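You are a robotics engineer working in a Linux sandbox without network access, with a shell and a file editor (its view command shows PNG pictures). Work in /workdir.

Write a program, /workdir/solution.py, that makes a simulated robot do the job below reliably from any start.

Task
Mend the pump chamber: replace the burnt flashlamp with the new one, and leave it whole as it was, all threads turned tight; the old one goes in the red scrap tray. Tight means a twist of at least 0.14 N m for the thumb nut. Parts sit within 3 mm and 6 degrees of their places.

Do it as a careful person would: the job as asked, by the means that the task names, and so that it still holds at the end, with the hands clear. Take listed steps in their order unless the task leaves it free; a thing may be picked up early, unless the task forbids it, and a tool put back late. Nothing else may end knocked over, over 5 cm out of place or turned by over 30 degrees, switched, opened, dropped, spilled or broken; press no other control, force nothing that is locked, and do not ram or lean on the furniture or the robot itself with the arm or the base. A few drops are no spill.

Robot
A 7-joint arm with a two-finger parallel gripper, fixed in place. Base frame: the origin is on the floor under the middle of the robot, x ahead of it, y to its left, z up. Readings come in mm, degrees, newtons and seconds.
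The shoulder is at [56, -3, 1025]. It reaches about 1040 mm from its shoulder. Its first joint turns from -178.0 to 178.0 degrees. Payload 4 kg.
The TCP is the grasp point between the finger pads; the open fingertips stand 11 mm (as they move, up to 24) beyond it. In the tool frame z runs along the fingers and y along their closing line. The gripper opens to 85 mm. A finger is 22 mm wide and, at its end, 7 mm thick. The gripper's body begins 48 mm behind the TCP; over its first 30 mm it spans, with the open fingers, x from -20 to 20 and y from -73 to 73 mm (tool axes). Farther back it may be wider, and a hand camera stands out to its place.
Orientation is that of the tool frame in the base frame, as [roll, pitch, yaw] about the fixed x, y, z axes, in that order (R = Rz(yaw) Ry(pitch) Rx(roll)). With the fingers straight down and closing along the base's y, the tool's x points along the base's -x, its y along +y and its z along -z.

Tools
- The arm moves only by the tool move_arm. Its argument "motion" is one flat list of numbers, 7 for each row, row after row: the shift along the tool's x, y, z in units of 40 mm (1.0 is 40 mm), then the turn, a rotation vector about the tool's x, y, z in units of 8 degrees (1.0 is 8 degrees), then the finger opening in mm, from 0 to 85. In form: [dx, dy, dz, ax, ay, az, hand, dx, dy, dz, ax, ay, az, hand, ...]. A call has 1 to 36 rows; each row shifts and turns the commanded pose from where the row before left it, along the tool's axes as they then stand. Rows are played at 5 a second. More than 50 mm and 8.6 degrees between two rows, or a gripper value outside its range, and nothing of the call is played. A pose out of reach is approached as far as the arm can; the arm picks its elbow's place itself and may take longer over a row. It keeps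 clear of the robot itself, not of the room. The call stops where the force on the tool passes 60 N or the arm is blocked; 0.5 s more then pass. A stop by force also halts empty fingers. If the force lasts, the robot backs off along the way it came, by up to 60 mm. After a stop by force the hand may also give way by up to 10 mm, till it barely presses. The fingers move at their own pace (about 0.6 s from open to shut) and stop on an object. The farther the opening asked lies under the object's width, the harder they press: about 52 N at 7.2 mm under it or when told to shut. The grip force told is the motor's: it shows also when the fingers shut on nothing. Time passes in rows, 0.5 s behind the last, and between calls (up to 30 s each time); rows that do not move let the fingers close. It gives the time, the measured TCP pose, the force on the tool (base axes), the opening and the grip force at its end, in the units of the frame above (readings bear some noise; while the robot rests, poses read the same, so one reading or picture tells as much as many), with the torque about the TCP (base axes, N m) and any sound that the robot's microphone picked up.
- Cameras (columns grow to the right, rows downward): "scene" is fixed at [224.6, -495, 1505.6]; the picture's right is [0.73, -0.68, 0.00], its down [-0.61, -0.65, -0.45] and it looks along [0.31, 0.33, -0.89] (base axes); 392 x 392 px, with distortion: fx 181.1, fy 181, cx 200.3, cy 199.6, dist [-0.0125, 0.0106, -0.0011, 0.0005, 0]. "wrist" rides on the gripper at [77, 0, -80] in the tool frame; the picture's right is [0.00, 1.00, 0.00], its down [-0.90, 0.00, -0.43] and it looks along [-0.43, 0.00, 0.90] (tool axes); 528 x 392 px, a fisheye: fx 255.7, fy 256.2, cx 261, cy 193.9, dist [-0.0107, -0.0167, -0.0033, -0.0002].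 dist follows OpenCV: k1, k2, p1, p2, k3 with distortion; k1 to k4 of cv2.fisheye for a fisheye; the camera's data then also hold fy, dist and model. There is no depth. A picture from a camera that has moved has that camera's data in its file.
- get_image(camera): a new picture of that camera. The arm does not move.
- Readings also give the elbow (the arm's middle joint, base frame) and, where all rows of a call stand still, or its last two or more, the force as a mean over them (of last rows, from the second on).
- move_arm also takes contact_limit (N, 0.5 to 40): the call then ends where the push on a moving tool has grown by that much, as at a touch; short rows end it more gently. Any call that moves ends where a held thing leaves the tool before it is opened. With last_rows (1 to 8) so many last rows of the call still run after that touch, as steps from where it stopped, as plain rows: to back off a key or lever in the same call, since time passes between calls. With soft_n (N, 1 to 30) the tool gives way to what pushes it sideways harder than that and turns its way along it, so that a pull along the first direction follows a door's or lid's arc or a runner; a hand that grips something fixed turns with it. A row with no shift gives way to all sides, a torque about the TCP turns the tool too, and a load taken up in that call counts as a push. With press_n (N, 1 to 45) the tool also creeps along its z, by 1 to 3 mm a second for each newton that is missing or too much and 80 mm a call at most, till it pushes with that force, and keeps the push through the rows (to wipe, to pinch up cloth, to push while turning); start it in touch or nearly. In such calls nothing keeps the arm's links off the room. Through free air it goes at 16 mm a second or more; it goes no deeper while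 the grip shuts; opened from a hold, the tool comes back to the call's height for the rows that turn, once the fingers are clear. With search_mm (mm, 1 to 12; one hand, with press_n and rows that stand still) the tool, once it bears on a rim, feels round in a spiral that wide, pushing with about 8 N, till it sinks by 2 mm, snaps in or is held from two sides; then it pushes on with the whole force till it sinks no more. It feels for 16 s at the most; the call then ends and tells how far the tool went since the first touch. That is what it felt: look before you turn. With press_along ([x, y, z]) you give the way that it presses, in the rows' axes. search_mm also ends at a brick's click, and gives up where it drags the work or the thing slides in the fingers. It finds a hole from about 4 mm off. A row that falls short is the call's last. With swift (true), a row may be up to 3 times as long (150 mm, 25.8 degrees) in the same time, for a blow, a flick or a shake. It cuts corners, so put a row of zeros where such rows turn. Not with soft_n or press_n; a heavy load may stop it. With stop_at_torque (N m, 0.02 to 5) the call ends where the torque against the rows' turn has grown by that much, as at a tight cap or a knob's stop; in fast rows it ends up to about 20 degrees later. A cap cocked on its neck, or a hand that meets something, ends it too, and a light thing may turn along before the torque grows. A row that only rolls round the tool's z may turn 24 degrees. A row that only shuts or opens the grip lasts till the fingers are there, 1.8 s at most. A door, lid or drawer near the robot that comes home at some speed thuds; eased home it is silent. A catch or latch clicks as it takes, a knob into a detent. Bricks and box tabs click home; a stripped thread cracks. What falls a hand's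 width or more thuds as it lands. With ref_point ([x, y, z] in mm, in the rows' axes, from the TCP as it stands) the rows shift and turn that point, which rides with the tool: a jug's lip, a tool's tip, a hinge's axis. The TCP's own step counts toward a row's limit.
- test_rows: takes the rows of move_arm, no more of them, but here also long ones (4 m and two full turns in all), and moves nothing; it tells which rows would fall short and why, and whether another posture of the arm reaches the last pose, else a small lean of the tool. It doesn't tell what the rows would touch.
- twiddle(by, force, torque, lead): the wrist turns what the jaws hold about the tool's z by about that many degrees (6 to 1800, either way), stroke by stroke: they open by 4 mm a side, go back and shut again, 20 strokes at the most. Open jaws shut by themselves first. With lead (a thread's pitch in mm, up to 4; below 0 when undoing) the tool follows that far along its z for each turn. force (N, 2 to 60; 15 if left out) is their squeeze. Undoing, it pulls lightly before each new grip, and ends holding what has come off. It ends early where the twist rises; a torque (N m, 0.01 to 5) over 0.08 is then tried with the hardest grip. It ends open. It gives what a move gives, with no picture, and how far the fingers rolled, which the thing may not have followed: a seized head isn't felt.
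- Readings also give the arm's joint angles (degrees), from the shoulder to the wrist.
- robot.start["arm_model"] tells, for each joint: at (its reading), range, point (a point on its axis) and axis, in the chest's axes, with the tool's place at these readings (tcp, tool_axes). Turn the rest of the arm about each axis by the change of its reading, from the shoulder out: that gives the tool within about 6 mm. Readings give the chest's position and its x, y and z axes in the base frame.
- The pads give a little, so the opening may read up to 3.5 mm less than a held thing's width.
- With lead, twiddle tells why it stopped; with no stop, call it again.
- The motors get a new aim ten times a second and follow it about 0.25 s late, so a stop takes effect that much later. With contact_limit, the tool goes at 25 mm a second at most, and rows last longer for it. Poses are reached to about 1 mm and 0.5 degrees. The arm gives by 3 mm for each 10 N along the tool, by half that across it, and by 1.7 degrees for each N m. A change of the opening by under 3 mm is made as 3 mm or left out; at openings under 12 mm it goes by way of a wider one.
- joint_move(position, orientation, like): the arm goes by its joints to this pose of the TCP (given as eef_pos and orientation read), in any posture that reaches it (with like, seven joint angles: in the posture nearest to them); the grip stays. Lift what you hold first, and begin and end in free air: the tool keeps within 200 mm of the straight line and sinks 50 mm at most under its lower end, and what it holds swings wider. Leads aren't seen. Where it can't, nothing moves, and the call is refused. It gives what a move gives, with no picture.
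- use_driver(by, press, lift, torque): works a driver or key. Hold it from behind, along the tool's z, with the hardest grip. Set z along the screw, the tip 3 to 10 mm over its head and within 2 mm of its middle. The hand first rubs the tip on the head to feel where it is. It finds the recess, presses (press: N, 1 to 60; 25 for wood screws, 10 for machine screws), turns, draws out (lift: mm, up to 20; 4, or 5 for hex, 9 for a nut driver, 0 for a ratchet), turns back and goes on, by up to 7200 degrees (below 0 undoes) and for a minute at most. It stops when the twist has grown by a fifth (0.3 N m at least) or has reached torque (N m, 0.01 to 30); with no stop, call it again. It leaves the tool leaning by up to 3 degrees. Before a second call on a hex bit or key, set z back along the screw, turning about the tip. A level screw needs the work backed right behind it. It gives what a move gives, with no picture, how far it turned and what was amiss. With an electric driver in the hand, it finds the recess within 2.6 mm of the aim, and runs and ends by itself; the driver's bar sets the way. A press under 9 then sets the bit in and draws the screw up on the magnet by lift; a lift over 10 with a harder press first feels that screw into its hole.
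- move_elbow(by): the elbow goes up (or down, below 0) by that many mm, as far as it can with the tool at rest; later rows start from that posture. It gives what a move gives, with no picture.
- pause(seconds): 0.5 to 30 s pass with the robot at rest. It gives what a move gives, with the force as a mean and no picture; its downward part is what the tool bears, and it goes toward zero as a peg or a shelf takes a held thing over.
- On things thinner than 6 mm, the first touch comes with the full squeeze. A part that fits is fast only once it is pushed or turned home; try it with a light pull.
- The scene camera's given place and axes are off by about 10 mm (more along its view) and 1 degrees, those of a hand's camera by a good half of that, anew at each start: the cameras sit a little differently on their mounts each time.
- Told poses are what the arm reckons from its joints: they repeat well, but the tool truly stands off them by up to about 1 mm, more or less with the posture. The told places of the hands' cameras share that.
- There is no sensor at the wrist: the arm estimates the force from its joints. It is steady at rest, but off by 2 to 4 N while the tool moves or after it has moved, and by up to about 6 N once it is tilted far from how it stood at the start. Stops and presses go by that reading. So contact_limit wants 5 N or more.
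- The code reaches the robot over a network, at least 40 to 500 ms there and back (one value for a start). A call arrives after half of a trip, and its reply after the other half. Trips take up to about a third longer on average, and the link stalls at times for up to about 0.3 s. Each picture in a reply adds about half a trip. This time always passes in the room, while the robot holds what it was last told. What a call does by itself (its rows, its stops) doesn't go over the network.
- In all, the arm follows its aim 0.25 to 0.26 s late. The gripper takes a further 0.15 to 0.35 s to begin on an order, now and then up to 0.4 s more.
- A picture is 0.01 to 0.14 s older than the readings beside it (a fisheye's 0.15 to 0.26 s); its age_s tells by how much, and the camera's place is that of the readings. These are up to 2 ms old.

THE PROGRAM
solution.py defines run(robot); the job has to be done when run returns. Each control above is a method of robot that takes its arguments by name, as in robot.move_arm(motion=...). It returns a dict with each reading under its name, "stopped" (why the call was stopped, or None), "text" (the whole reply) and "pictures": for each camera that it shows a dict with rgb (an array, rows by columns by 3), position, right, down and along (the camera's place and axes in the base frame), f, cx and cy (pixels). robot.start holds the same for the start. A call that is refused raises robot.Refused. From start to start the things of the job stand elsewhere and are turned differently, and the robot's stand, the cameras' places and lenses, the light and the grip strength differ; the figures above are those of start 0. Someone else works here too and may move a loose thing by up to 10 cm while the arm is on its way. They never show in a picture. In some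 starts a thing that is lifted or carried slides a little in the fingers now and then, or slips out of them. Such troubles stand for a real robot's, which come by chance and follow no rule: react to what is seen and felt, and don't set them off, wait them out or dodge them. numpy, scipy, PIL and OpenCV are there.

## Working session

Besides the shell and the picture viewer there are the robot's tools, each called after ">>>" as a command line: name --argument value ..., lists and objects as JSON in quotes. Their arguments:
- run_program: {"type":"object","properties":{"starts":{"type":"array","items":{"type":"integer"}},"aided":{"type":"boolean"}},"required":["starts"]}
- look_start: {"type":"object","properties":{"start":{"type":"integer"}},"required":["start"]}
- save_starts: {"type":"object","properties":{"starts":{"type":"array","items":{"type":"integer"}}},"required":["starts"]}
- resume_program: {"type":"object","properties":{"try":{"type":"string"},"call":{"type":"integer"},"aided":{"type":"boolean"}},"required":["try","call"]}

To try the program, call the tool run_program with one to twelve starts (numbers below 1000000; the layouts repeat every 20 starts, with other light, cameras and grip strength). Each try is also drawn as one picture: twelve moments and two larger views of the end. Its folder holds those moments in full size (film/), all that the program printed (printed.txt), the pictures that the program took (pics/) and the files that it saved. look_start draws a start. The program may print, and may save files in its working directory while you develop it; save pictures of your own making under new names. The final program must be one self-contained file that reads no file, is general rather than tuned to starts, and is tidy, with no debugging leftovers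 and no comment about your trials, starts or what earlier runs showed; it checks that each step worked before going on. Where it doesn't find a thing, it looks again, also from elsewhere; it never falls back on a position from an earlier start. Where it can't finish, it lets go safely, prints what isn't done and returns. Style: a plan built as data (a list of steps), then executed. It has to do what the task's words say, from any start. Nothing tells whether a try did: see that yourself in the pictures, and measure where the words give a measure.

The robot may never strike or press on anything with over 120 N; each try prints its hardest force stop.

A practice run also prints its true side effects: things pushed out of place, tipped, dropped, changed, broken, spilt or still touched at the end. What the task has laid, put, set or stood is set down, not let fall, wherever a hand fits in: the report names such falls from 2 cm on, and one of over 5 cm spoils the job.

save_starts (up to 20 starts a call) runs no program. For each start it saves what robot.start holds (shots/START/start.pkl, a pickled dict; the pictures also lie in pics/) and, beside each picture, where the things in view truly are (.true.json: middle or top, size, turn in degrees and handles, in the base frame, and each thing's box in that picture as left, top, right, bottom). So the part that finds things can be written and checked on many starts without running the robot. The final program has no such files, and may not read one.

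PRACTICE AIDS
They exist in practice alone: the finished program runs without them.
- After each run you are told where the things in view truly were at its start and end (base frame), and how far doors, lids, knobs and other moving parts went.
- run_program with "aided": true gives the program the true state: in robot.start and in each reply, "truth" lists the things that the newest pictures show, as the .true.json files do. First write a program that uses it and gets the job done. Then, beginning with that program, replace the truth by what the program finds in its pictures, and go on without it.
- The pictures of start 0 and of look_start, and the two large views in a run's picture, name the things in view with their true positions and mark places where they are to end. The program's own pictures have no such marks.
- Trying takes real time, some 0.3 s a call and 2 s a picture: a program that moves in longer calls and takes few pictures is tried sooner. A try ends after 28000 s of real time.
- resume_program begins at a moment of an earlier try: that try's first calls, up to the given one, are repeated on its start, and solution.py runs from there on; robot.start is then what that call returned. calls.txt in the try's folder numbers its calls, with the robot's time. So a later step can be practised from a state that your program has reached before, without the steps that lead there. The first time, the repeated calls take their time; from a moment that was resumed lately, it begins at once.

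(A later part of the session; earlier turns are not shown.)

```bash
cd /workdir && sed -n 1,480p dev/job.py
```

```text
# ---------------------------------------------------------------------------------------------------- the things


@dataclass(frozen=True, eq=False)
class Grasp:
    """A way to hold a part."""

    pose: Pose              # the tool, in the part's axes
    width: float            # the part's width between the fingers
    opening: float          # the fingers' opening to go round it
    squeeze: float          # the opening asked to hold it
    depth: float            # how far the hand has to back off to be clear of it
    plain: bool = False     # the grasp from above by which the part is taken out and put in
    risk: float = 0         # how much less sure it is than a deep, square grasp with wide fingers


@dataclass(frozen=True, eq=False)
class Kind:
    """A sort of thing. Its axes lie in its middle: x along it, z up. The fingers close along its y."""

    size: tuple
    solids: list
    colour: Callable        # how much a colour is its own
    grip: float = 0         # the TCP's height over its middle
    opening: float = 0
    squeeze: float = 0
    entry: float = 0        # how far over its seat it is clear of the chamber
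    gate: float = 0         # how far over its seat the fit becomes close
    carry: float = 0        # how far over the bench it is kept while it is carried, beyond the usual gap
    waist: float = 0        # how far along its z it is held when it has fallen over
    fallen: list = None     # its solids when it has fallen over, if it needs others then
    round_about: int = None  # the axis about which it is round

    def sigma(self, *values):
        """How far a pose may be off along and about each axis; turns that change nothing are left out."""
        sigma = np.array(values, float)
        if self.round_about is not None:
            sigma[3 + self.round_about] = 0
        return sigma

    def level_sigma(self, pose, shift, angle):
        """The same for a thing that can only have slid and turned on what bears it."""
        upward = pose.R[2] ** 2
        return self.sigma(*(shift + (0.3 - shift) * upward), *(angle * upward.round(2)))

    def alike(self, pose, other):
        """Whether the thing looks about the same in two poses."""
        along, _, up = (pose.R * other.R).sum(0)
        return np.linalg.norm(pose.p - other.p) < 8 and up > 0.95 and (self.round_about == 2 or abs(along) > 0.97)

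    def laid_flat(self, pose, level):
        """A pose tipped onto the nearest face and set on a level."""
        axes = pose.squared_to(UP).R
        return Pose([*pose.p[:2], level + np.abs(axes[2]) @ self.size / 2], axes)

    def plain_grasp(self, angle=0, along=0):
        return Grasp(Pose([along, 0, self.grip], yawed(angle) @ DOWN), self.size[1], self.opening, self.squeeze,
                     self.size[2] / 2 + 36 - self.grip, plain=True, risk=abs(along) / 40)


def lamp_kind(glass, caps, colour):
    solids = [rod(10, -55, 55, glass, 0), rod(12, -77, -55, caps, 0), rod(12, 55, 77, caps, 0)]
    return Kind((154, 12, 12), solids, colour,
                grip=20, opening=28, squeeze=6, entry=18, gate=6, carry=20, round_about=0)


LABEL = box(85, 28, (24.2, 24.3), YELLOW)
NUT = Kind((22, 22, 21), [rod(20.6, -2.3, 10.2, GOLD), rod(12.4, -10.5, -2.3, GOLD), rod(6.2, 10.3, 10.4, DARK),
                          rod(6.2, -10.7, -10.6, DARK)], any_of(GOLD.mask, glare),
           grip=16.5, opening=36, squeeze=10, entry=18, gate=16, waist=3, round_about=2)
COVER = Kind((216, 57, 48), [box(216, 56.8, (23.9, 24), BLUE), LABEL], any_of(BLUE.mask, YELLOW.mask),
             grip=18, opening=72, squeeze=45, entry=72, gate=23,
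             fallen=[LABEL] + channel(216, 56.8, 48, 3, 3, BLUE) + [box((x - 1.5, x + 1.5), 56.8, 48, BLUE)
                                                                   for x in (-106.5, 106.5)])
HOOD = Kind((96, 40, 40), channel(95.1, 38.8, 39.1, 3.3, 2.1, GOLD), any_of(GOLD.mask, glare),
            grip=23, opening=52, squeeze=30, entry=42, gate=6)
CLIP = Kind((18, 32, 28), channel(17.2, 31.4, 27.6, 4.3, 11.5, COPPER), any_of(COPPER.mask, glare),
            grip=21, opening=44, squeeze=20, entry=20, gate=12)
NEW_LAMP = lamp_kind(GLASS, STEEL, lambda rgb: ramp(rgb.min(-1), 40, 170))
OLD_LAMP = lamp_kind(SOOT, SOOT, sooty)
TRAY = Kind((200, 90, 22), [box(199, 89, 22, RED)], RED.mask)
LAMPS = (NEW_LAMP, OLD_LAMP)

# The chamber's axes lie in the middle of its shut cover: x along it, y toward the robot.
PARTS = {
    "left nut": (NUT, (99, 0, 34.5)),
    "right nut": (NUT, (-99, 0, 34.5)),
    "cover": (COVER, (0, 0, 0)),
    "hood": (HOOD, (0, 0, -4)),
    "left clip": (CLIP, (65, 0, 4)),
    "right clip": (CLIP, (-65, 0, 4)),
    "burnt lamp": (OLD_LAMP, (0, 0, 0)),
    "new lamp": (NEW_LAMP, (0, 0, 0)),
}
SHUT_CHAMBER = COVER.solids + [rod(22, 24, 45, centre=(x, 0)) for x in (-99, 99)]

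# What stands in the way, as x, y, length, width and top: in the axes of the chamber, of the tray and of the new lamp.
FIXTURES = [
    (0, 0, 227, 68, -24), (0, 0, 278, 50, -39), (0, -44, 76, 20, -32), (0, 0, 110, 24, -9),     # base, feet, pipes, bed
    (68.5, 0, 28, 24, 5), (-68.5, 0, 28, 24, 5), (99, 0, 7, 7, 47), (-99, 0, 7, 7, 47),         # holders, studs
    (-180, -110, 16, 16, 56), (-20, -165, 180, 160, 2), (-250, -350, 900, 400, 56),             # post, glasses, optics
]
TRAY_WALLS = [(0, 0, 200, 90, -7), (97, 0, 6, 90, 11), (-97, 0, 6, 90, 11), (0, 42, 200, 6, 11), (0, -42, 200, 6, 11)]
LAMP_REST = [(0, 0, 172, 52, -19), (70, 0, 28, 26, 4), (-70, 0, 28, 26, 4)]
BENCH_LEVEL = -49.5                     # the bench top, in the chamber's axes
BENCH = ((-470, 125), (-10, 186))       # the stretch of it on which parts are set aside
TRAY_FLOOR, REST_HEIGHT = 4, 19.5       # how far over the bench a lamp lies in the tray and on its rest
THREAD_LENGTH, THREAD_PITCH, NUT_TORQUE = 6, 1, 0.3
TRAVEL_HEIGHT = 112                     # over the bench, for the lowest point of the empty hand
TRAVEL_GAP = 10                         # between hand or load and what they pass over
LANES = (60, 85, 110)                   # how far in front of the chamber a load may be taken past it
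SEEN = 0.42                             # the share of an outline that proves a thing to be there

# Places over the chamber from which the camera is calibrated: position, roll from the chamber's x, lean.
CALIBRATION_VIEWS = [
    ((0, 70, 150), 90, (0, 20, 0)), ((0, 20, 140), 45, (0, 0, 0)), ((30, 0, 105), 0, (0, 0, 0)),
    ((0, 40, 105), 90, (0, 0, 0)), ((-30, 0, 105), 180, (0, 0, 0)), ((-20, 0, 100), 90, (25, 10, 0)),
    ((20, 0, 100), 90, (-25, 10, 0)), ((0, 70, 85), 90, (0, 35, 0)),
]
WORKING_VIEWS = [((x, 0, 92), 0, (0, 0, 0)) for x in (99, 20, -60)]

# Where a part is tried when it bears on something short of its seat: the way its fit is closest, and the other way.
NUDGES = [(0, 0), (0, 0), (0.6, 0), (-0.6, 0), (0, 0.9), (0, -0.9), (1.2, 0), (-1.2, 0), (0.7, 0.9), (-0.7, -0.9),
          (0.7, -0.9), (-0.7, 0.9), (1.8, 0), (-1.8, 0), (0, 1.8), (0, -1.8)]


@dataclass(eq=False)
class Part:
    name: str
    kind: Kind
    seat: Pose = None       # its place in the chamber
    pose: Pose = None       # where it was last seen or set down
    home: Pose = None       # where it belongs when it is not in the chamber, if it has such a place
    lost: bool = False      # it is not at pose, only somewhere near
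    handled: bool = False   # it has been in the fingers
    misses: tuple = ()      # the tool poses in which the fingers have failed to take it where it lies now

    @property
    def in_chamber(self):
        return np.linalg.norm((self.pose.p - self.seat.p)[:2]) < 10 and self.pose.tilt < 15

    def doubt(self, grasp, pose):
        """How much a grasp of the part in a pose is like those that have failed."""
        steps = [miss.step_to(pose @ grasp.pose) / [8, 8, 8, 15, 15, 15] for miss in self.misses]
        return sum(6 * np.exp(-step @ step) for step in steps)


class Trouble(Exception):
    """A step did not go as meant and has to be tried afresh."""


class Dropped(Trouble):
    """The held part has left the fingers."""


# ------------------------------------------------------------------------------------------------------- the arm

SHOULDER = np.array([60.0, 0.0, 1025.0])
UPPER_ARM, FOREARM, WRIST_BEHIND_TCP, WRIST_REACH = 420, 314, 310, 720
SURVEY_LEAN = (0, 25, 0)                # points the hand camera straight down


def hand_axes(roll, lean=(0, 0, 0)):
    return yawed(roll) @ DOWN @ turn(lean)


def bearing(position):
    x, y, _ = np.moveaxis(position - SHOULDER, -1, 0)
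    return np.degrees(np.arctan2(y, x))


def roll_and_lean(tool, near):
    """A tool pose's roll, counted within half a turn of near, and its lean from straight down."""
    roll = (np.degrees(np.arctan2(-tool.R[0, 1], tool.R[1, 1])) - near + 180) % 360 + near - 180
    return np.r_[roll, Rotation.from_matrix(hand_axes(roll).T @ tool.R).as_rotvec(degrees=True)]


def overreach(tool):
    """How far a tool pose would have to come toward the robot to be within reach."""
    wrist = tool.p - WRIST_BEHIND_TCP * tool.R[:, 2] - SHOULDER
    return np.hypot(wrist[..., 0], wrist[..., 1]) - np.sqrt(np.maximum(WRIST_REACH ** 2 - wrist[..., 2] ** 2, 0))


def within_reach(tool):
    wrist = tool.place([0, 0, -WRIST_BEHIND_TCP])
    return Pose(tool.p - yawed(bearing(wrist))[:, 0] * max(overreach(tool), 0), tool.R)


def comes_easily(tool):
    """Whether the arm takes a leaning tool pose with its elbow up and no joint near its end."""
    wrist = tool.p - WRIST_BEHIND_TCP * tool.R[:, 2] - SHOULDER
    span, heading = np.linalg.norm(wrist, axis=-1), bearing(wrist + SHOULDER)
    sag = np.arccos(np.clip((FOREARM ** 2 + span ** 2 - UPPER_ARM ** 2) / (2 * FOREARM * span), -1, 1))
    pitch, toward = np.arcsin(wrist[..., 2] / span) - sag, np.radians(heading)
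    forearm = np.stack([np.cos(pitch) * np.cos(toward), np.cos(pitch) * np.sin(toward), np.sin(pitch)], -1)
    roll = (roll_and_lean(tool, 0)[0] - heading) % 360
    return (span > 330) & (overreach(tool.raised(45)) < 0) & (forearm @ tool.R[:, 2] > -0.25) & (abs(roll - 180) < 140)


@functools.lru_cache
def hand_points(opening, sweep=0):
    """Points all over the fingers, knuckles, body, camera and wrist, as they come in along the tool by sweep."""
    half, tip = opening / 2, fingertip(opening - 16)
    pieces = [((-11, 11), (s * (half - 8), s * (half + 9)), (-14, tip), 6) for s in (-1, 1)]
    pieces += [((-20, 20), (-half - 33, half + 33), (-42, -14), 10), ((-24, 24), (-75, 75), (-85, -42), 12),
               ((25, 105), (-28, 28), (-105, -55), 12), ((-46, 46), (-46, 46), (-350, -85), 16)]
    return np.vstack([skin((x, y, (back - sweep * (back < -14), front)), cell) for x, y, (back, front), cell in pieces])


class Arm:
    def __init__(self, robot):
        self.robot, self.reply = robot, robot.start
        self.opening = 85.0         # the opening asked of the fingers
        self.mount = np.zeros(6)    # how the camera sits off its told place
        self.snaps = 0              # how many clips have been heard to snap

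    @property
    def tool(self):
        axes = Rotation.from_euler("xyz", self.reply["orientation"], degrees=True).as_matrix()
        return Pose(self.reply["eef_pos"], axes)

    @property
    def width(self):
        return self.reply["grip_width"]

    @property
    def twisted(self):
        """Whether many turns of the hand have wound the shoulder round toward the end of its range."""
        first, _, third = self.reply["joint angles"][:3]
        return abs(first) > 100 or abs(third) > 115

    def call(self, control, **arguments):
        """Runs one control and gives why it stopped ("" if it ran to its end)."""
        try:
            self.reply = getattr(self.robot, control)(**arguments)
        except self.robot.Refused as refusal:
            raise Trouble(f"the robot refused a move: {refusal}")
        self.snaps += any(line.startswith("heard") and "snap" in line for line in self.reply["text"].splitlines())
        stopped = self.reply["stopped"] or ""
        if "left the tool" in stopped:
            raise Dropped("it slipped out of the fingers")
        return stopped

    def look(self):
        picture = self.robot.get_image(camera="wrist")["pictures"]["wrist"]
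        return Shot(picture, self.mount, self.tool, self.width)

    def play(self, rows, **options):
        """Plays rows of six with the opening asked. Tells whether a contact limit ended them."""
        for first in range(0, len(rows), 36):
            motion = [float(value) for row in rows[first:first + 36] for value in (*row, self.opening)]
            stopped = self.call("move_arm", motion=motion, **options)
            if "as much as was asked" in stopped:
                return True
            if stopped:
                raise Trouble(f"the arm was {stopped}")
        return False

    def swing_to(self, position):
        """Goes by the joints, with the shoulder unwound, to where the camera looks straight down beside a position."""
        heading = float(bearing(np.array(position)))
        axes = Rotation.from_matrix(hand_axes(180 + heading, SURVEY_LEAN)).as_euler("xyz", degrees=True)
        self.call("joint_move", position=position, orientation=axes.tolist(), like=[heading, 0, 0, 70, 0, 80, 0])

    def line_to(self, goal, step, via=()):
        """The poses along straight moves. A large roll goes the way that keeps the last joint within its range."""
        tool = self.tool
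        start = roll_and_lean(tool, 180 + bearing(tool.p) + self.reply["joint angles"][6])
        end = roll_and_lean(goal, start[0])
        if abs(end[0] - start[0]) > 20:
            end = roll_and_lean(goal, 180 + bearing(goal.p))
        corners = np.array([tool.p, *via, goal.p])
        run = np.r_[0, np.linalg.norm(np.diff(corners, axis=0), axis=1).cumsum()]
        count = 1 + int(np.ceil(max(run[-1] / step, np.linalg.norm(end - start) / 8, 1)))
        positions = np.column_stack([np.interp(np.linspace(0, run[-1], count), run, values) for values in corners.T])
        return [Pose(position, hand_axes(angles[0], angles[1:]))
                for position, angles in zip(positions, np.linspace(start, end, count))]

    def follow(self, poses, **options):
        rows = [a.step_to(b) / [40, 40, 40, 8, 8, 8] for a, b in zip(poses, poses[1:])]
        return self.play(rows + [np.zeros(6)], **options)

    def is_at(self, goal):
        return np.linalg.norm(self.tool.p - goal.p) < 4

    def go(self, goal, step=35.0, **options):
        """Moves straight to a tool pose, by step mm a row. Tells whether a contact limit stopped it short."""
        for _ in range(3):
            if self.follow(self.line_to(goal, step), **options):
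                return True
            if self.is_at(goal):
                return False
        raise Trouble("a place is out of reach")

    def line_up(self, goal):
        """Repeats the last bit of a move until the tool stands closely on the goal."""
        for _ in range(3):
            if np.linalg.norm((self.tool.p - goal.p)[:2]) > 0.35:
                self.go(goal)

    def sink(self, depth, force):
        """Goes slowly straight down. Tells whether it touched with that force."""
        row = np.r_[self.tool.R.T @ [0, 0, -2 / 40], 0, 0, 0]
        return self.play([row] * int(np.ceil(depth / 2)) + [np.zeros(6)], contact_limit=force)

    def set_fingers(self, opening):
        self.opening = opening
        self.play([np.zeros(6)])

    def twiddle(self, **arguments):
        """Turns the thing between the fingers. Gives why that stopped and how far the fingers rolled."""
        stopped = self.call("twiddle", **arguments)
        rolled = re.search(r"fingers rolled: (-?[\d.]+)", self.reply["text"])
        return stopped, abs(float(rolled.group(1))) if rolled else 0.0


# --------------------------------------------------------------------------------------------- room on the bench


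class Block:
    """An upright box about a pose (or about many places at once), from low to high over the pose's middle."""

    def __init__(self, pose, length, width, low, high=1000.0, shift=0.0):
        self.axes = yawed(pose.yaw)[:2, :2].T
        self.centre = pose.p[..., :2] + shift * self.axes[0]
        self.half = np.array([length, width]) / 2
        self.low, self.high = pose.p[..., 2].min() + low, pose.p[..., 2].max() + high

    def gap(self, other):
        if self.low >= other.high or other.low >= self.high:
            return np.inf
        axes = np.vstack([self.axes, other.axes])
        spans = np.abs(axes @ self.axes.T) @ self.half + np.abs(axes @ other.axes.T) @ other.half
        return (np.abs((self.centre - other.centre) @ axes.T) - spans).max(-1)


class Relief:
    """A map of how high things stand on the bench, each widened by a margin."""

    CELL, CELLS = 2, 900

    def __init__(self, blocks, margin, centre, floor):
        self.corner = centre[:2] - self.CELL * self.CELLS / 2
        self.heights = np.full((self.CELLS, self.CELLS), floor, np.float32)
        for block in sorted(blocks, key=lambda block: block.high):
            corners = block.centre + ([[1, 1], [1, -1], [-1, -1], [-1, 1]] * (block.half + margin)) @ block.axes
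            cv2.fillConvexPoly(self.heights, self.cells(corners), float(max(block.high, floor)))

    def cells(self, points):
        return ((points[..., :2] - self.corner) / self.CELL + 0.5).astype(np.int32)

    def headroom(self, points):
        """How far a set of points (or each of many sets) could sink."""
        cells = self.cells(points).clip(0, self.CELLS - 1)
        return (points[..., 2] - self.heights[cells[..., 1], cells[..., 0]]).min(-1)


class Room:
    """Tells how hemmed in the hand is among blocks that stand on a floor."""

    BLOCKED = 4     # beyond this the hand would touch something

    def __init__(self, blocks, centre, floor):
        self.floor = floor
        self.tight, self.near, self.wide = [Relief(blocks, margin, centre, floor) for margin in (1.5, 5, 14)]

    def crowding(self, tool, opening):
        """A cost for coming in along the tool to a pose (or to each of many places) with the fingers so wide."""
        hand = hand_points(opening, sweep=80) @ tool.R.T
        hand = tool.p[..., None, :] + hand[hand[:, 2] < max(self.floor + TRAVEL_HEIGHT - tool.p[..., 2].min(), 0)]
        return (3 * np.maximum(0.5 - self.tight.headroom(hand), 0) + 0.08 * np.clip(2 - self.near.headroom(hand), 0, 20)
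                + 0.03 * np.clip(4 - self.wide.headroom(hand), 0, 30))


def body_block(kind, pose):
    """The upright box round a thing, however it lies."""
    x, y, _ = pose.R[:, np.abs(pose.R[2]).round(1).argmin()]
    level = Pose(pose.p, yawed(np.degrees(np.arctan2(y, x))))
    length, width, height = np.abs(level.R.T @ pose.R) @ kind.size
    return Block(level, length, width, -height / 2, height / 2)


@functools.lru_cache
def body_points(kind, cell=10):
    return skin([(-extent / 2, extent / 2) for extent in kind.size], cell)


def hand_blocks(kind, pose):
    """The room that the open hand takes round a part: fingertips, knuckles, body and camera."""
    return [Block(pose, 24, kind.opening + 26, kind.grip - 24), Block(pose, 40, kind.opening + 66, kind.grip + 14),
            Block(pose, 48, 150, kind.grip + 42), Block(pose, 80, 56, kind.grip + 55, shift=-65)]


def sight_block(kind, pose):
    """The room that has to be free for the camera to see a part's near end."""
    return Block(pose, 30, kind.size[1], 12 - kind.size[2] / 2, shift=-kind.size[0] / 2 - 10)


def least_gap(blocks, others):
    return functools.reduce(np.minimum, (block.gap(other) for block in blocks for other in others), 100.0)


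# ------------------------------------------------------------------------------------------ righting a fallen part


@functools.lru_cache
def walled_points(kind, axis):
    """A point for each 2 square mm of a part's middle plane that has a wall to be gripped on either side."""
    half, across = np.array(kind.size) / 2, np.eye(3)[axis]
    points = lattice([(-extent, extent) for extent in (half - 1) * (1 - across)], 1.4).reshape(-1, 3)
    walled = [np.any([solid.holds(points + side * (half - 2) * across) for solid in kind.fallen or kind.solids], 0)
              for side in (1, -1)]
    return points[np.all(walled, 0)]


def grasp_near(kind, pose, play):
    """The grasp near a tool pose with so much play round the part; None if it would not hold it, or would hit it."""
    axis = np.abs(pose.R[:, 1]).argmax()
    width = kind.size[axis]
    x, _, z = pose.local(walled_points(kind, axis)).T
    area = 2 * np.sum((np.abs(x) < 10) & (z > -13) & (z < fingertip(width) - 2))
    if area < 30:
        return None
    x, y, z = pose.local(body_points(kind, 3)).T
    between = y[(np.abs(x) < 14) & (z < fingertip(width) + 3)]
    pose, opening = pose @ Pose([0, (between.min() + between.max()) / 2, 0]), round(np.ptp(between) + play)
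    hand = hand_points(opening)
    if opening > 85 or (np.abs(pose.place(hand[hand[:, 2] <= -14])) < np.array(kind.size) / 2).all(1).any():
        return None
    askew = np.degrees(np.arccos(min(abs(pose.R[axis, 1]), 1)))
    return Grasp(pose, width, opening, width - 12, depth=46, risk=40 / area + askew / 20 + (16 - play) / 10)


@functools.lru_cache
def square_grasps(kind):
    """The ways to hold a part squarely across two of its faces, with the fingertips at its middle."""
    size, grasps = np.array(kind.size), []
    holds = (0, size[0] / 2 - 20, 20 - size[0] / 2) if size[0] > 60 else (0,)
    for axis, side, angle, hold in itertools.product(np.flatnonzero(size < 60), (1, -1), range(0, 360, 15), holds):
        across = side * np.eye(3)[axis]
        toward = turn(angle * across) @ np.roll(across, 1)
        middle = np.array([hold, 0, kind.waist]) * (across == 0)
        axes = np.column_stack([np.cross(across, toward), across, toward])
        grasps.append(grasp_near(kind, Pose(middle - fingertip(size[axis]) * toward, axes), 16))
    return [grasp for grasp in grasps if grasp]


def varied_grasps(kind, grasp, rng):
    """Grasps like a given one, but to the side of it, less deep, askew or with less play."""
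    aside, back = (30, 16) if kind.size[0] > 60 else (13, 9)
    steps = rng.uniform([-aside, 0, -back, 0, 0, -30], [aside, 0, 4, 0, 0, 30], (150, 6)) * (rng.random((150, 6)) < 0.7)
    grasps = [grasp_near(kind, grasp.pose.nudged(step), rng.choice([7, 11, 16])) for step in steps]
    return [grasp for grasp in grasps if grasp]


class Righting:
    """The cheapest series of grasps and places on the bench by which a part comes to stand upright and free."""

    def __init__(self, part, room, blocks, chamber):
        kind, grasps = part.kind, square_grasps(part.kind)
        self.part, self.room, self.ways = part, room, []    # each way to lie, with all the spots that are free for it
        spots = chamber.place(lattice([np.add(span, (25, -25)) for span in BENCH] + [(0, 0)], 35).reshape(-1, 3))
        for yaw, quarter in itertools.product((0, 30, 60), QUARTER_TURNS):
            lying = kind.laid_flat(Pose(chamber.p, yawed(chamber.yaw + yaw) @ quarter), room.floor)
            way = Pose(np.c_[spots[:, :2], np.full(len(spots), lying.p[2])], lying.R)
            body = chamber.local(way.p[:, None] + body_points(kind) @ way.R.T)[..., :2]
            on_bench = (np.abs(body - np.mean(BENCH, 1)) < np.ptp(BENCH, axis=1) / 2 + 5).all((1, 2))
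            free = on_bench & (least_gap([body_block(kind, way)], blocks) > 14)
            self.ways += [Pose(way.p[free], way.R)] * int(free.any())
        self.places = [Pose(position, way.R) for way in self.ways for position in way.p]
        efforts = np.array([self.efforts(grasp) for grasp in grasps])
        from_above = [grasp.pose.R[2, 2] < -0.99 and abs(grasp.pose.R[1, 1]) > 0.99 and abs(grasp.pose.p[0]) < 1
                      for grasp in grasps]
        self.to_go = np.where([place.tilt < 1 for place in self.places], efforts[from_above].min(0), np.inf)
        for _ in range(4):
            self.after_grasp = (efforts + self.to_go).min(1)
            self.to_go = np.minimum(self.to_go, (efforts + self.after_grasp[:, None]).min(0))
```

```bash
cd /workdir && sed -n 480,840p dev/job.py
```

```text
    def effort(self, grasp, pose):
        """How hard a grasp is to take or give up with the part in a pose (or in each of many places)."""
        tool = Pose(pose.p + pose.R @ grasp.pose.p, pose.R @ grasp.pose.R)
        camera_rise, slant, downward = tool.R[2] * [1, 1, -1]
        lever = np.linalg.norm((pose.R @ grasp.pose.place([0, 0, fingertip(grasp.width)]))[:2])
        if downward < -0.01 or camera_rise < -0.6 or abs(slant) > 0.72 or lever > 32:
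            return np.full(tool.p.shape[:-1], np.inf)
        effort = 2 - downward + 2 * abs(slant) + lever / 60 + grasp.risk + self.room.crowding(tool, grasp.opening)
        return np.where(comes_easily(tool), effort, np.inf)

    def efforts(self, grasp):
        return np.concatenate([self.effort(grasp, way) for way in self.ways])

    def first_grasp(self, rng):
        """The grasp to begin with: a square one, or one that is varied to fit the room there is."""
        part, options = self.part, []
        for square, after in zip(square_grasps(part.kind), self.after_grasp):
            if np.isfinite(self.effort(square, part.pose) + after):
                options += [(self.effort(grasp, part.pose) + part.doubt(grasp, part.pose) + after, grasp)
                            for grasp in [square] + varied_grasps(part.kind, square, rng)]
        if not options:
            raise Trouble(f"the {part.name} lies where the hand cannot take it")
        return min(options, key=lambda option: option[0])[1]

    def place_for(self, grasp):
        """Where and how to set down the part that is held by a grasp."""
        cost = self.efforts(grasp) + self.to_go
        cost += [np.linalg.norm(place.p - self.part.pose.p) / 500 for place in self.places]
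        if np.isinf(cost.min()):
            raise Trouble(f"there is no room to turn the {self.part.name} over")
        return self.places[cost.argmin()]


# ------------------------------------------------------------------------------------------------------- the job


class Job:
    def __init__(self, robot):
        self.arm = Arm(robot)
        self.parts = {name: Part(name, kind) for name, (kind, _) in PARTS.items()}
        self.chamber = self.tray = self.bench = None
        self.held = self.grasp = None       # the part in the fingers, and how it was taken
        self.in_hand = None                 # its pose in the tool's axes
        self.bad_spots = []
        self.rng = np.random.default_rng(0)

    # Getting about

    def raised_clear(self, way, points, relief):
        """The poses of a move, raised so that some points that ride with the tool pass over a relief."""
        straight = np.array([pose.p[2] for pose in way])
        needed = straight - [relief.headroom(pose.place(points)) for pose in way] + TRAVEL_GAP
        kept = [0, -1] if self.held else slice(None)
        needed[kept] = np.maximum(needed, straight)[kept]
        rows_apart = np.abs(np.subtract.outer(range(len(way)), range(len(way))))
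        heights = (needed - 25 * np.maximum(rows_apart - 1, 0)).max(1)
        return [within_reach(pose.raised(rise)) for pose, rise in zip(way, heights - straight)]

    def way_to(self, goal):
        """The poses of a move over all that stands between. A load goes the lowest way, so that it cannot fall far."""
        if not self.held:
            return self.raised_clear(self.arm.line_to(goal, 35), np.vstack([hand_points(85), hand_points(20)]),
                                     self.relief(15, None, TRAVEL_HEIGHT - TRAVEL_GAP))
        load, relief = self.in_hand.place(body_points(self.held.kind)), self.relief(15, self.held, self.held.kind.carry)
        ends = self.chamber.local([self.arm.tool.p, goal.p])
        detours = [()] + [self.chamber.place(ends * [1, 0, 1] + [0, lane, 0]) for lane in LANES]
        ways = [self.raised_clear(self.arm.line_to(goal, 15, via), np.vstack([hand_points(self.grasp.opening), load]),
                                  relief) for via in detours]
        return min(ways, key=lambda way: sum(1600 + (pose.place(load)[:, 2].min() - self.bench) ** 2 for pose in way))

    def cross_to(self, goal):
        """Brings the tool over a pose, as low as the way there allows."""
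        for tries in range(3):
            if self.arm.twisted and (tries or not self.held):
                high = Pose([*self.arm.tool.p[:2], self.bench + 300], self.arm.tool.R)
                self.arm.follow(self.arm.line_to(high, 25))
                self.arm.swing_to((SHOULDER + yawed(bearing(high.p)) @ [480, 0, high.p[2] - SHOULDER[2]]).tolist())
            way = self.way_to(goal)
            if not self.arm.is_at(way[0]):
                self.arm.follow(self.arm.line_to(way[0], 15 if self.held else 35))
            if self.arm.is_at(way[0]):
                self.arm.follow([self.arm.tool] + way[1:])
                if self.arm.is_at(way[-1]):
                    return
        raise Trouble("a place is out of reach")

    def travel(self, goal, opening=None):
        """Takes the empty hand up, across and down to a pose; the fingers are set before the way down."""
        tool = self.arm.tool
        if np.linalg.norm((goal.p - tool.p)[:2]) > 15 or np.linalg.norm(tool.step_to(goal)[3:]) > 10:
            self.cross_to(goal)
        if opening is not None and opening != self.arm.opening:
            self.arm.set_fingers(opening)
        if not self.arm.is_at(goal):
            self.arm.go(goal)

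    def tool_for(self, pose, height=0):
        """The tool pose that puts the held part so far over a pose."""
        return (pose @ self.in_hand.inverse()).raised(height)

    # Looking

    def look_from(self, tool):
        """Takes a picture from a tool pose, or from as much higher as there is room."""
        room = self.relief(25, self.held).headroom(within_reach(tool).place(hand_points(85)))
        tool = within_reach(tool.raised(max(20 - room, 0)))
        if self.held:
            self.cross_to(tool)
        else:
            self.travel(tool, 85)
        return self.arm.look()

    def view_from_above(self, place, height):
        distance = np.clip(np.hypot(*(place - SHOULDER)[:2]) - 60, 250, None)
        position = SHOULDER * [1, 1, 0] + yawed(bearing(place)) @ [distance, 0, self.bench + height]
        return self.look_from(Pose(position, hand_axes(180 + bearing(place), SURVEY_LEAN)))

    def survey(self, centre, radius):
        """Yields pictures of the bench round a place, each from another side."""
        for side in ((0.4, 0, 0), (-0.4, 0, 0), (0, 0.5, 0), (0, -0.5, 0), (-0.9, 0, 0), (0.9, 0, 0)):
            yield self.view_from_above(centre + radius * self.chamber.R @ side, 130 + 0.4 * radius)

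    def views_round(self, place):
        """Close pictures of a place from four sides."""
        rolls = [bearing(place) + roll for roll in (45, 135, 225, 315)]
        position = np.array([*place[:2], max(self.bench + 136, place[2] + 80)])
        return [self.look_from(Pose(position - 35 * yawed(roll)[:, 0], hand_axes(roll))) for roll in rolls]

    def settled(self, part, pose):
        """A seen pose, made exact if the part lies about flat on the bench, in the tray, in its seat or at its home."""
        level = self.bench + TRAY_FLOOR * self.over_tray(pose.p)
        for place in (part.seat, part.home):
            if place and np.linalg.norm(place.p - pose.p) < 12:
                level = place.p[2] - part.kind.size[2] / 2
        flat = part.kind.laid_flat(pose, level)
        step = pose.step_to(flat)
        return flat if np.linalg.norm(step[:3]) < 3.5 and np.linalg.norm(step[3:]) < 6 else pose

    def over_tray(self, points):
        return (np.abs(self.tray.local(points)[..., :2]) < np.array(TRAY.size[:2]) / 2).all()

    def take_stock(self, shots, part):
        """Follows the parts near a fallen one that it may have pushed."""
        for other in self.parts.values():
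            near = np.linalg.norm(other.pose.p - part.pose.p) < 100 + other.kind.size[0] / 2
            if near and other is not part and other.kind not in LAMPS and not other.in_chamber:
                sigma = other.kind.level_sigma(other.pose, 6, 8)
                pose, share = fit(shots, other.kind.solids, other.pose, sigma, (12, 8, 4, 2, 1.5))
                other.pose = self.settled(other, pose) if share > SEEN else other.pose

    def find_level(self, kind, centre, radius, levels, loose=False):
        """Seeks a lamp or the tray round centre from more and more sides. A loose one may lie aslant."""
        length, width, height = kind.size
        sigma, shots = kind.sigma(8, 8, 8, 6, 6, 8) if loose else kind.sigma(8, 8, 0.5, 0, 0, 8), []
        for shot in self.survey(centre, radius):
            shots = shots[-1:] + [shot]
            if len(shots) > 1:
                guesses = seek(shots, (length, width, height / 5), kind.colour, centre, radius, levels)
                fits = [fit(shots, kind.solids, guess, sigma) for guess in guesses]
                pose, share = max(fits, key=lambda found: found[1], default=(None, 0))
                if share > SEEN + 0.05:
                    return pose
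        return None

    def guesses(self, part, shots, centre, radius):
        """Rough poses round centre at which the shots show a part's colour where no other part accounts for it."""
        kind, span = part.kind, radius + np.linalg.norm(part.kind.size) / 2
        grid = lattice([centre[0] + [-span, span], centre[1] + [-span, span],
                        (self.bench, self.bench + max(130, kind.size[0] + 15))],
                       np.clip(span / 35, 2, min(kind.size) / 4.5))
        filled = carve(shots, kind.colour, grid)
        for other in self.parts.values():
            if other is not part and other.kind not in LAMPS:
                filled[(np.abs(other.pose.local(grid)) < np.array(other.kind.size) / 2 + 3).all(-1)] = 0
        return tumble(grid, filled, kind.fallen or kind.solids, self.rng)

    def identify(self, part, shots, place):
        """The pose, any way up, in which close shots show a part near a place; None if they show it in none."""
        kind, solids, size = part.kind, part.kind.fallen or part.kind.solids, np.array(part.kind.size)
        corners, tried, found = np.vstack([solid.points for solid in solids]), [], []

        def weigh(guess):
            if not any(kind.alike(guess, other) for other in tried):
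                tried.append(guess)
                pose, share = fit(shots, solids, guess, kind.sigma(4, 4, 4, 10, 10, 10))
                sunk = pose.place(corners)[:, 2].min() < self.bench - 2.5
                found.append((evidence(shots, solids, pose) * (0.3 if sunk else 0.9), share, pose))
                flat = kind.laid_flat(pose, self.bench)
                pose, share = fit(shots, solids, flat, kind.level_sigma(flat, 4, 8), (6, 3, 1.5))
                found.append((evidence(shots, solids, pose), share, pose))

        for guess in [part.pose] + self.guesses(part, shots, place, 20):
            if len(tried) < 9:
                weigh(guess)
        best = max(found, key=lambda entry: entry[0])[2]
        for quarter in QUARTER_TURNS:
            if np.abs(np.abs(quarter) @ size - size).max() < 15:
                weigh(Pose(best.p, best.R @ quarter))
        score, share, pose = max(found, key=lambda entry: entry[0])
        others = [other for other in self.parts.values() if other is not part and other.kind is kind]
        mistaken = any(np.linalg.norm(pose.p - other.pose.p) < 12 for other in others)
        return pose if share > SEEN and score > 50 and not mistaken else None

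    def find_loose(self, part):
        """Seeks a part that may have fallen over, first where it was and then all over the bench."""
        centre = part.pose.p
        near = self.views_round(centre)
        self.take_stock(near, part)
        for radius in (100, 300):
            shots, places = near if radius < 200 else list(itertools.islice(self.survey(centre, radius), 4)), []
            for guess in self.guesses(part, shots, centre, radius):
                if len(places) < 3 and all(np.linalg.norm(guess.p - p) > 15 + max(part.kind.size) / 2 for p in places):
                    places.append(guess.p)
                    close = near if np.linalg.norm((guess.p - centre)[:2]) < 30 else self.views_round(guess.p)
                    pose = self.identify(part, close, guess.p)
                    if pose:
                        return pose
        return None

    def search(self, part):
        """Finds a part anew that is not where or as it was."""
        kind = part.kind
        if kind in LAMPS:
            heights = np.arange(self.bench + kind.size[2] / 2, part.seat.p[2] + kind.entry + 8, 10)
            pose = (self.find_level(kind, part.pose.p, 140, heights, loose=True)
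                    or self.find_level(kind, part.pose.p, 300, heights, loose=True))
        else:
            pose = self.find_loose(part)
        if not pose:
            raise Trouble(f"the {part.name} is nowhere to be seen")
        if kind.round_about == 2:
            across = pose.local(pose.p + (np.cross(UP, pose.R[:, 2]) if 10 < pose.tilt < 170 else part.seat.R[:, 1]))
            pose = pose.nudged([0, 0, 0, 0, 0, np.degrees(np.arctan2(-across[0], across[1]))])
        elif pose.R[:, 0] @ part.seat.R[:, 0] < 0:
            pose = pose.nudged([0, 0, 0, 0, 0, 180])
        part.pose, part.lost = self.settled(part, pose), False

    def confirm(self, part, reaches=(8, 4, 2, 1.5)):
        """Takes a picture, tells whether the part is about where it is thought to be, and refines that place."""
        kind = part.kind
        solids = kind.fallen if kind.fallen and part.pose.tilt > 10 else kind.solids
        pose, share = fit([self.arm.look()], solids, part.pose, kind.level_sigma(part.pose, 4, 3), reaches)
        there = share > SEEN and np.linalg.norm(pose.p - part.pose.p) < 10
        if there:
            part.pose = pose
        return there

    def check_load(self):
        """Makes sure that the part is still held, and follows it if it has slid in the fingers."""
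        kind = self.held.kind
        if self.arm.width < self.grasp.squeeze + 2:
            raise Dropped("it is no longer in the fingers")
        if not self.grasp.plain:
            return
        expected = self.arm.tool @ self.in_hand
        sigma = (1.5, 0.1, 0.4, 0, 0.3, 0) if kind in LAMPS else (1, 0.1, 3, 0, 3, 0)
        pose, share = fit([self.arm.look()], kind.solids, expected, kind.sigma(*sigma), (12, 6, 3, 1.5))
        slide = expected.step_to(pose)
        if share > SEEN and (np.linalg.norm(slide[:3]) > 1.2 or abs(slide[4]) > 2):
            self.in_hand = self.arm.tool.inverse() @ pose

    def is_seated(self, part, slack=2.0):
        """Looks whether a part lies in its seat; if it seems not to, once more from further along."""
        kind, shots = part.kind, []
        sigma = kind.sigma(1, 1, 1, 0, 0.5, 1) if kind in LAMPS else kind.sigma(0.7, 1, 3, 2, 2, 1)
        for along in (0, 45):
            self.travel(within_reach(part.seat @ Pose([along, 0, kind.grip + 50], DOWN)))
            shots.append(self.arm.look())
            pose, share = fit(shots, kind.solids, part.seat, sigma)
            if share > 0.35 and np.abs(part.seat.local(pose.p)).max() < slack and pose.tilt < 3:
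                part.pose = part.seat
                return True
        return False

    # Room

    def obstacles(self, without=None):
        groups = (self.chamber, FIXTURES), (self.tray, TRAY_WALLS), (self.parts["new lamp"].home, LAMP_REST)
        blocks = [Block(pose @ Pose([x, y, 0]), length, width, BENCH_LEVEL, top)
                  for pose, group in groups if pose for x, y, length, width, top in group]
        return blocks + [body_block(part.kind, part.pose) for part in self.parts.values() if part is not without]

    def relief(self, margin, without=None, floor=0):
        return Relief(self.obstacles(without), margin, self.chamber.p, self.bench + floor)

    def room(self, part):
        return Room(self.obstacles(part), self.chamber.p, self.bench)

    def off_limits(self):
        """Where nothing is to be set down."""
        return self.bad_spots + [body_block(TRAY, self.tray), Block(self.parts["new lamp"].home, 172, 52, -30)]

    def righting(self, part):
        return Righting(part, self.room(part), self.obstacles(part) + self.off_limits(), self.chamber)

    def free_spot(self, part):
        """The nearest place on the bench where a part and the hand round it are well clear of everything."""
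        kind, lamp, cover = part.kind, self.parts["new lamp"], self.parts["cover"]
        length, width, height = kind.size
        (x0, x1), (y0, y1) = BENCH
        x, y = (v.ravel() for v in np.meshgrid(np.arange(x0 + length / 2, x1 - length / 2, 3.0),
                                               np.arange(y1 - width / 2, y0 + width / 2, -3.0)))
        spots = Pose(self.chamber.place(np.c_[x, y, np.full(len(x), BENCH_LEVEL + height / 2)]), self.chamber.R)
        standing = self.obstacles(part)
        wanted = self.off_limits() + hand_blocks(NEW_LAMP, lamp.pose) + hand_blocks(OLD_LAMP, self.tray)
        if kind is NUT and cover.in_chamber:
            room = self.free_spot(cover)
            wanted += [body_block(COVER, room), sight_block(COVER, room)] + hand_blocks(COVER, room)
        gap = np.minimum(least_gap(hand_blocks(kind, spots) + [sight_block(kind, spots)], standing),
                         least_gap([body_block(kind, spots)], standing + wanted) - 5)
        stretch = overreach(Pose(spots.p + [0, 0, kind.grip + 50], DOWN))
        if kind is COVER:
            cost = np.hypot(0.3 * x, y1 - y)
        else:
            along = -170 if kind is NUT else self.chamber.local(part.seat.p)[0]
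            cost = np.hypot(0.8 * (x - along), y) + 2 * np.maximum(np.maximum(x - x1, y - y1) + 45, 0)
        cost += 10 * np.maximum(12 - gap, 0) + np.maximum(stretch + 80, 0) + 1e5 * ((gap < 2) | (stretch > 0))
        if cost.min() > 1e5:
            raise Trouble(f"there is no room for the {part.name}")
        return Pose(spots.p[cost.argmin()], spots.R)

    # Picking up

    def ways_round(self, kind, pose):
        """A lamp's pose turned, the least first, so that the hand over it is within reach and the range of its roll."""
        if not 20 < (pose.yaw - bearing(pose.p)) % 360 <= 200:
            pose = pose.nudged([0, 0, 0, 0, 0, 180])
        leaned = [pose.nudged([0, 0, 0, lean, 0, 0]) for lean in sorted(range(-30, 31, 2), key=abs)]
        return [way for way in leaned if overreach((way @ kind.plain_grasp().pose).raised(45)) < 0] or [pose]

    def choose_grasp(self, part):
        """The plain grasp if the part stands upright with room for the hand, else the first of those that right it."""
        kind, room = part.kind, self.room(part)

        def cost(pose, grasp):
            return room.crowding(pose @ grasp.pose, grasp.opening) + grasp.risk + part.doubt(grasp, pose)

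        if kind in LAMPS:
            ways = self.ways_round(kind, part.pose)
            grasps = [replace(kind.plain_grasp(along=along), opening=opening)
                      for along in (0, 18, -18, 36, -36) for opening in (kind.opening, 19)]
            part.pose, grasp = (ways[0], grasps[0]) if part.in_chamber else min(
                itertools.product(ways, grasps), key=lambda option: cost(*option) + option[0].tilt / 15)
            return grasp
        if part.in_chamber:
            return kind.plain_grasp()
        for angle in (0, 45, -45, 90, 135, 180) if kind is NUT else (0, 180):
            in_range = 15 < (part.pose.yaw + angle - bearing(part.pose.p)) % 360 < 345
            if part.pose.tilt < 4 and in_range and cost(part.pose, kind.plain_grasp(angle)) < Room.BLOCKED:
                if kind is NUT:
                    part.pose, angle = part.pose.nudged([0, 0, 0, 0, 0, angle]), 0
                return kind.plain_grasp(angle)
        return self.righting(part).first_grasp(self.rng)

    def in_the_way(self, part, grasp):
        """The nearest other loose part, if the hand has no room for a grasp or has missed again and again."""
        blocked = self.room(part).crowding(part.pose @ grasp.pose, grasp.opening) > Room.BLOCKED
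        if part.in_chamber or not (blocked or len(part.misses) > 2):
            return None
        gaps = {other: Block(other.pose, 0, 0, -50).gap(Block(part.pose, 0, 0, -50)) for other in self.parts.values()}
```

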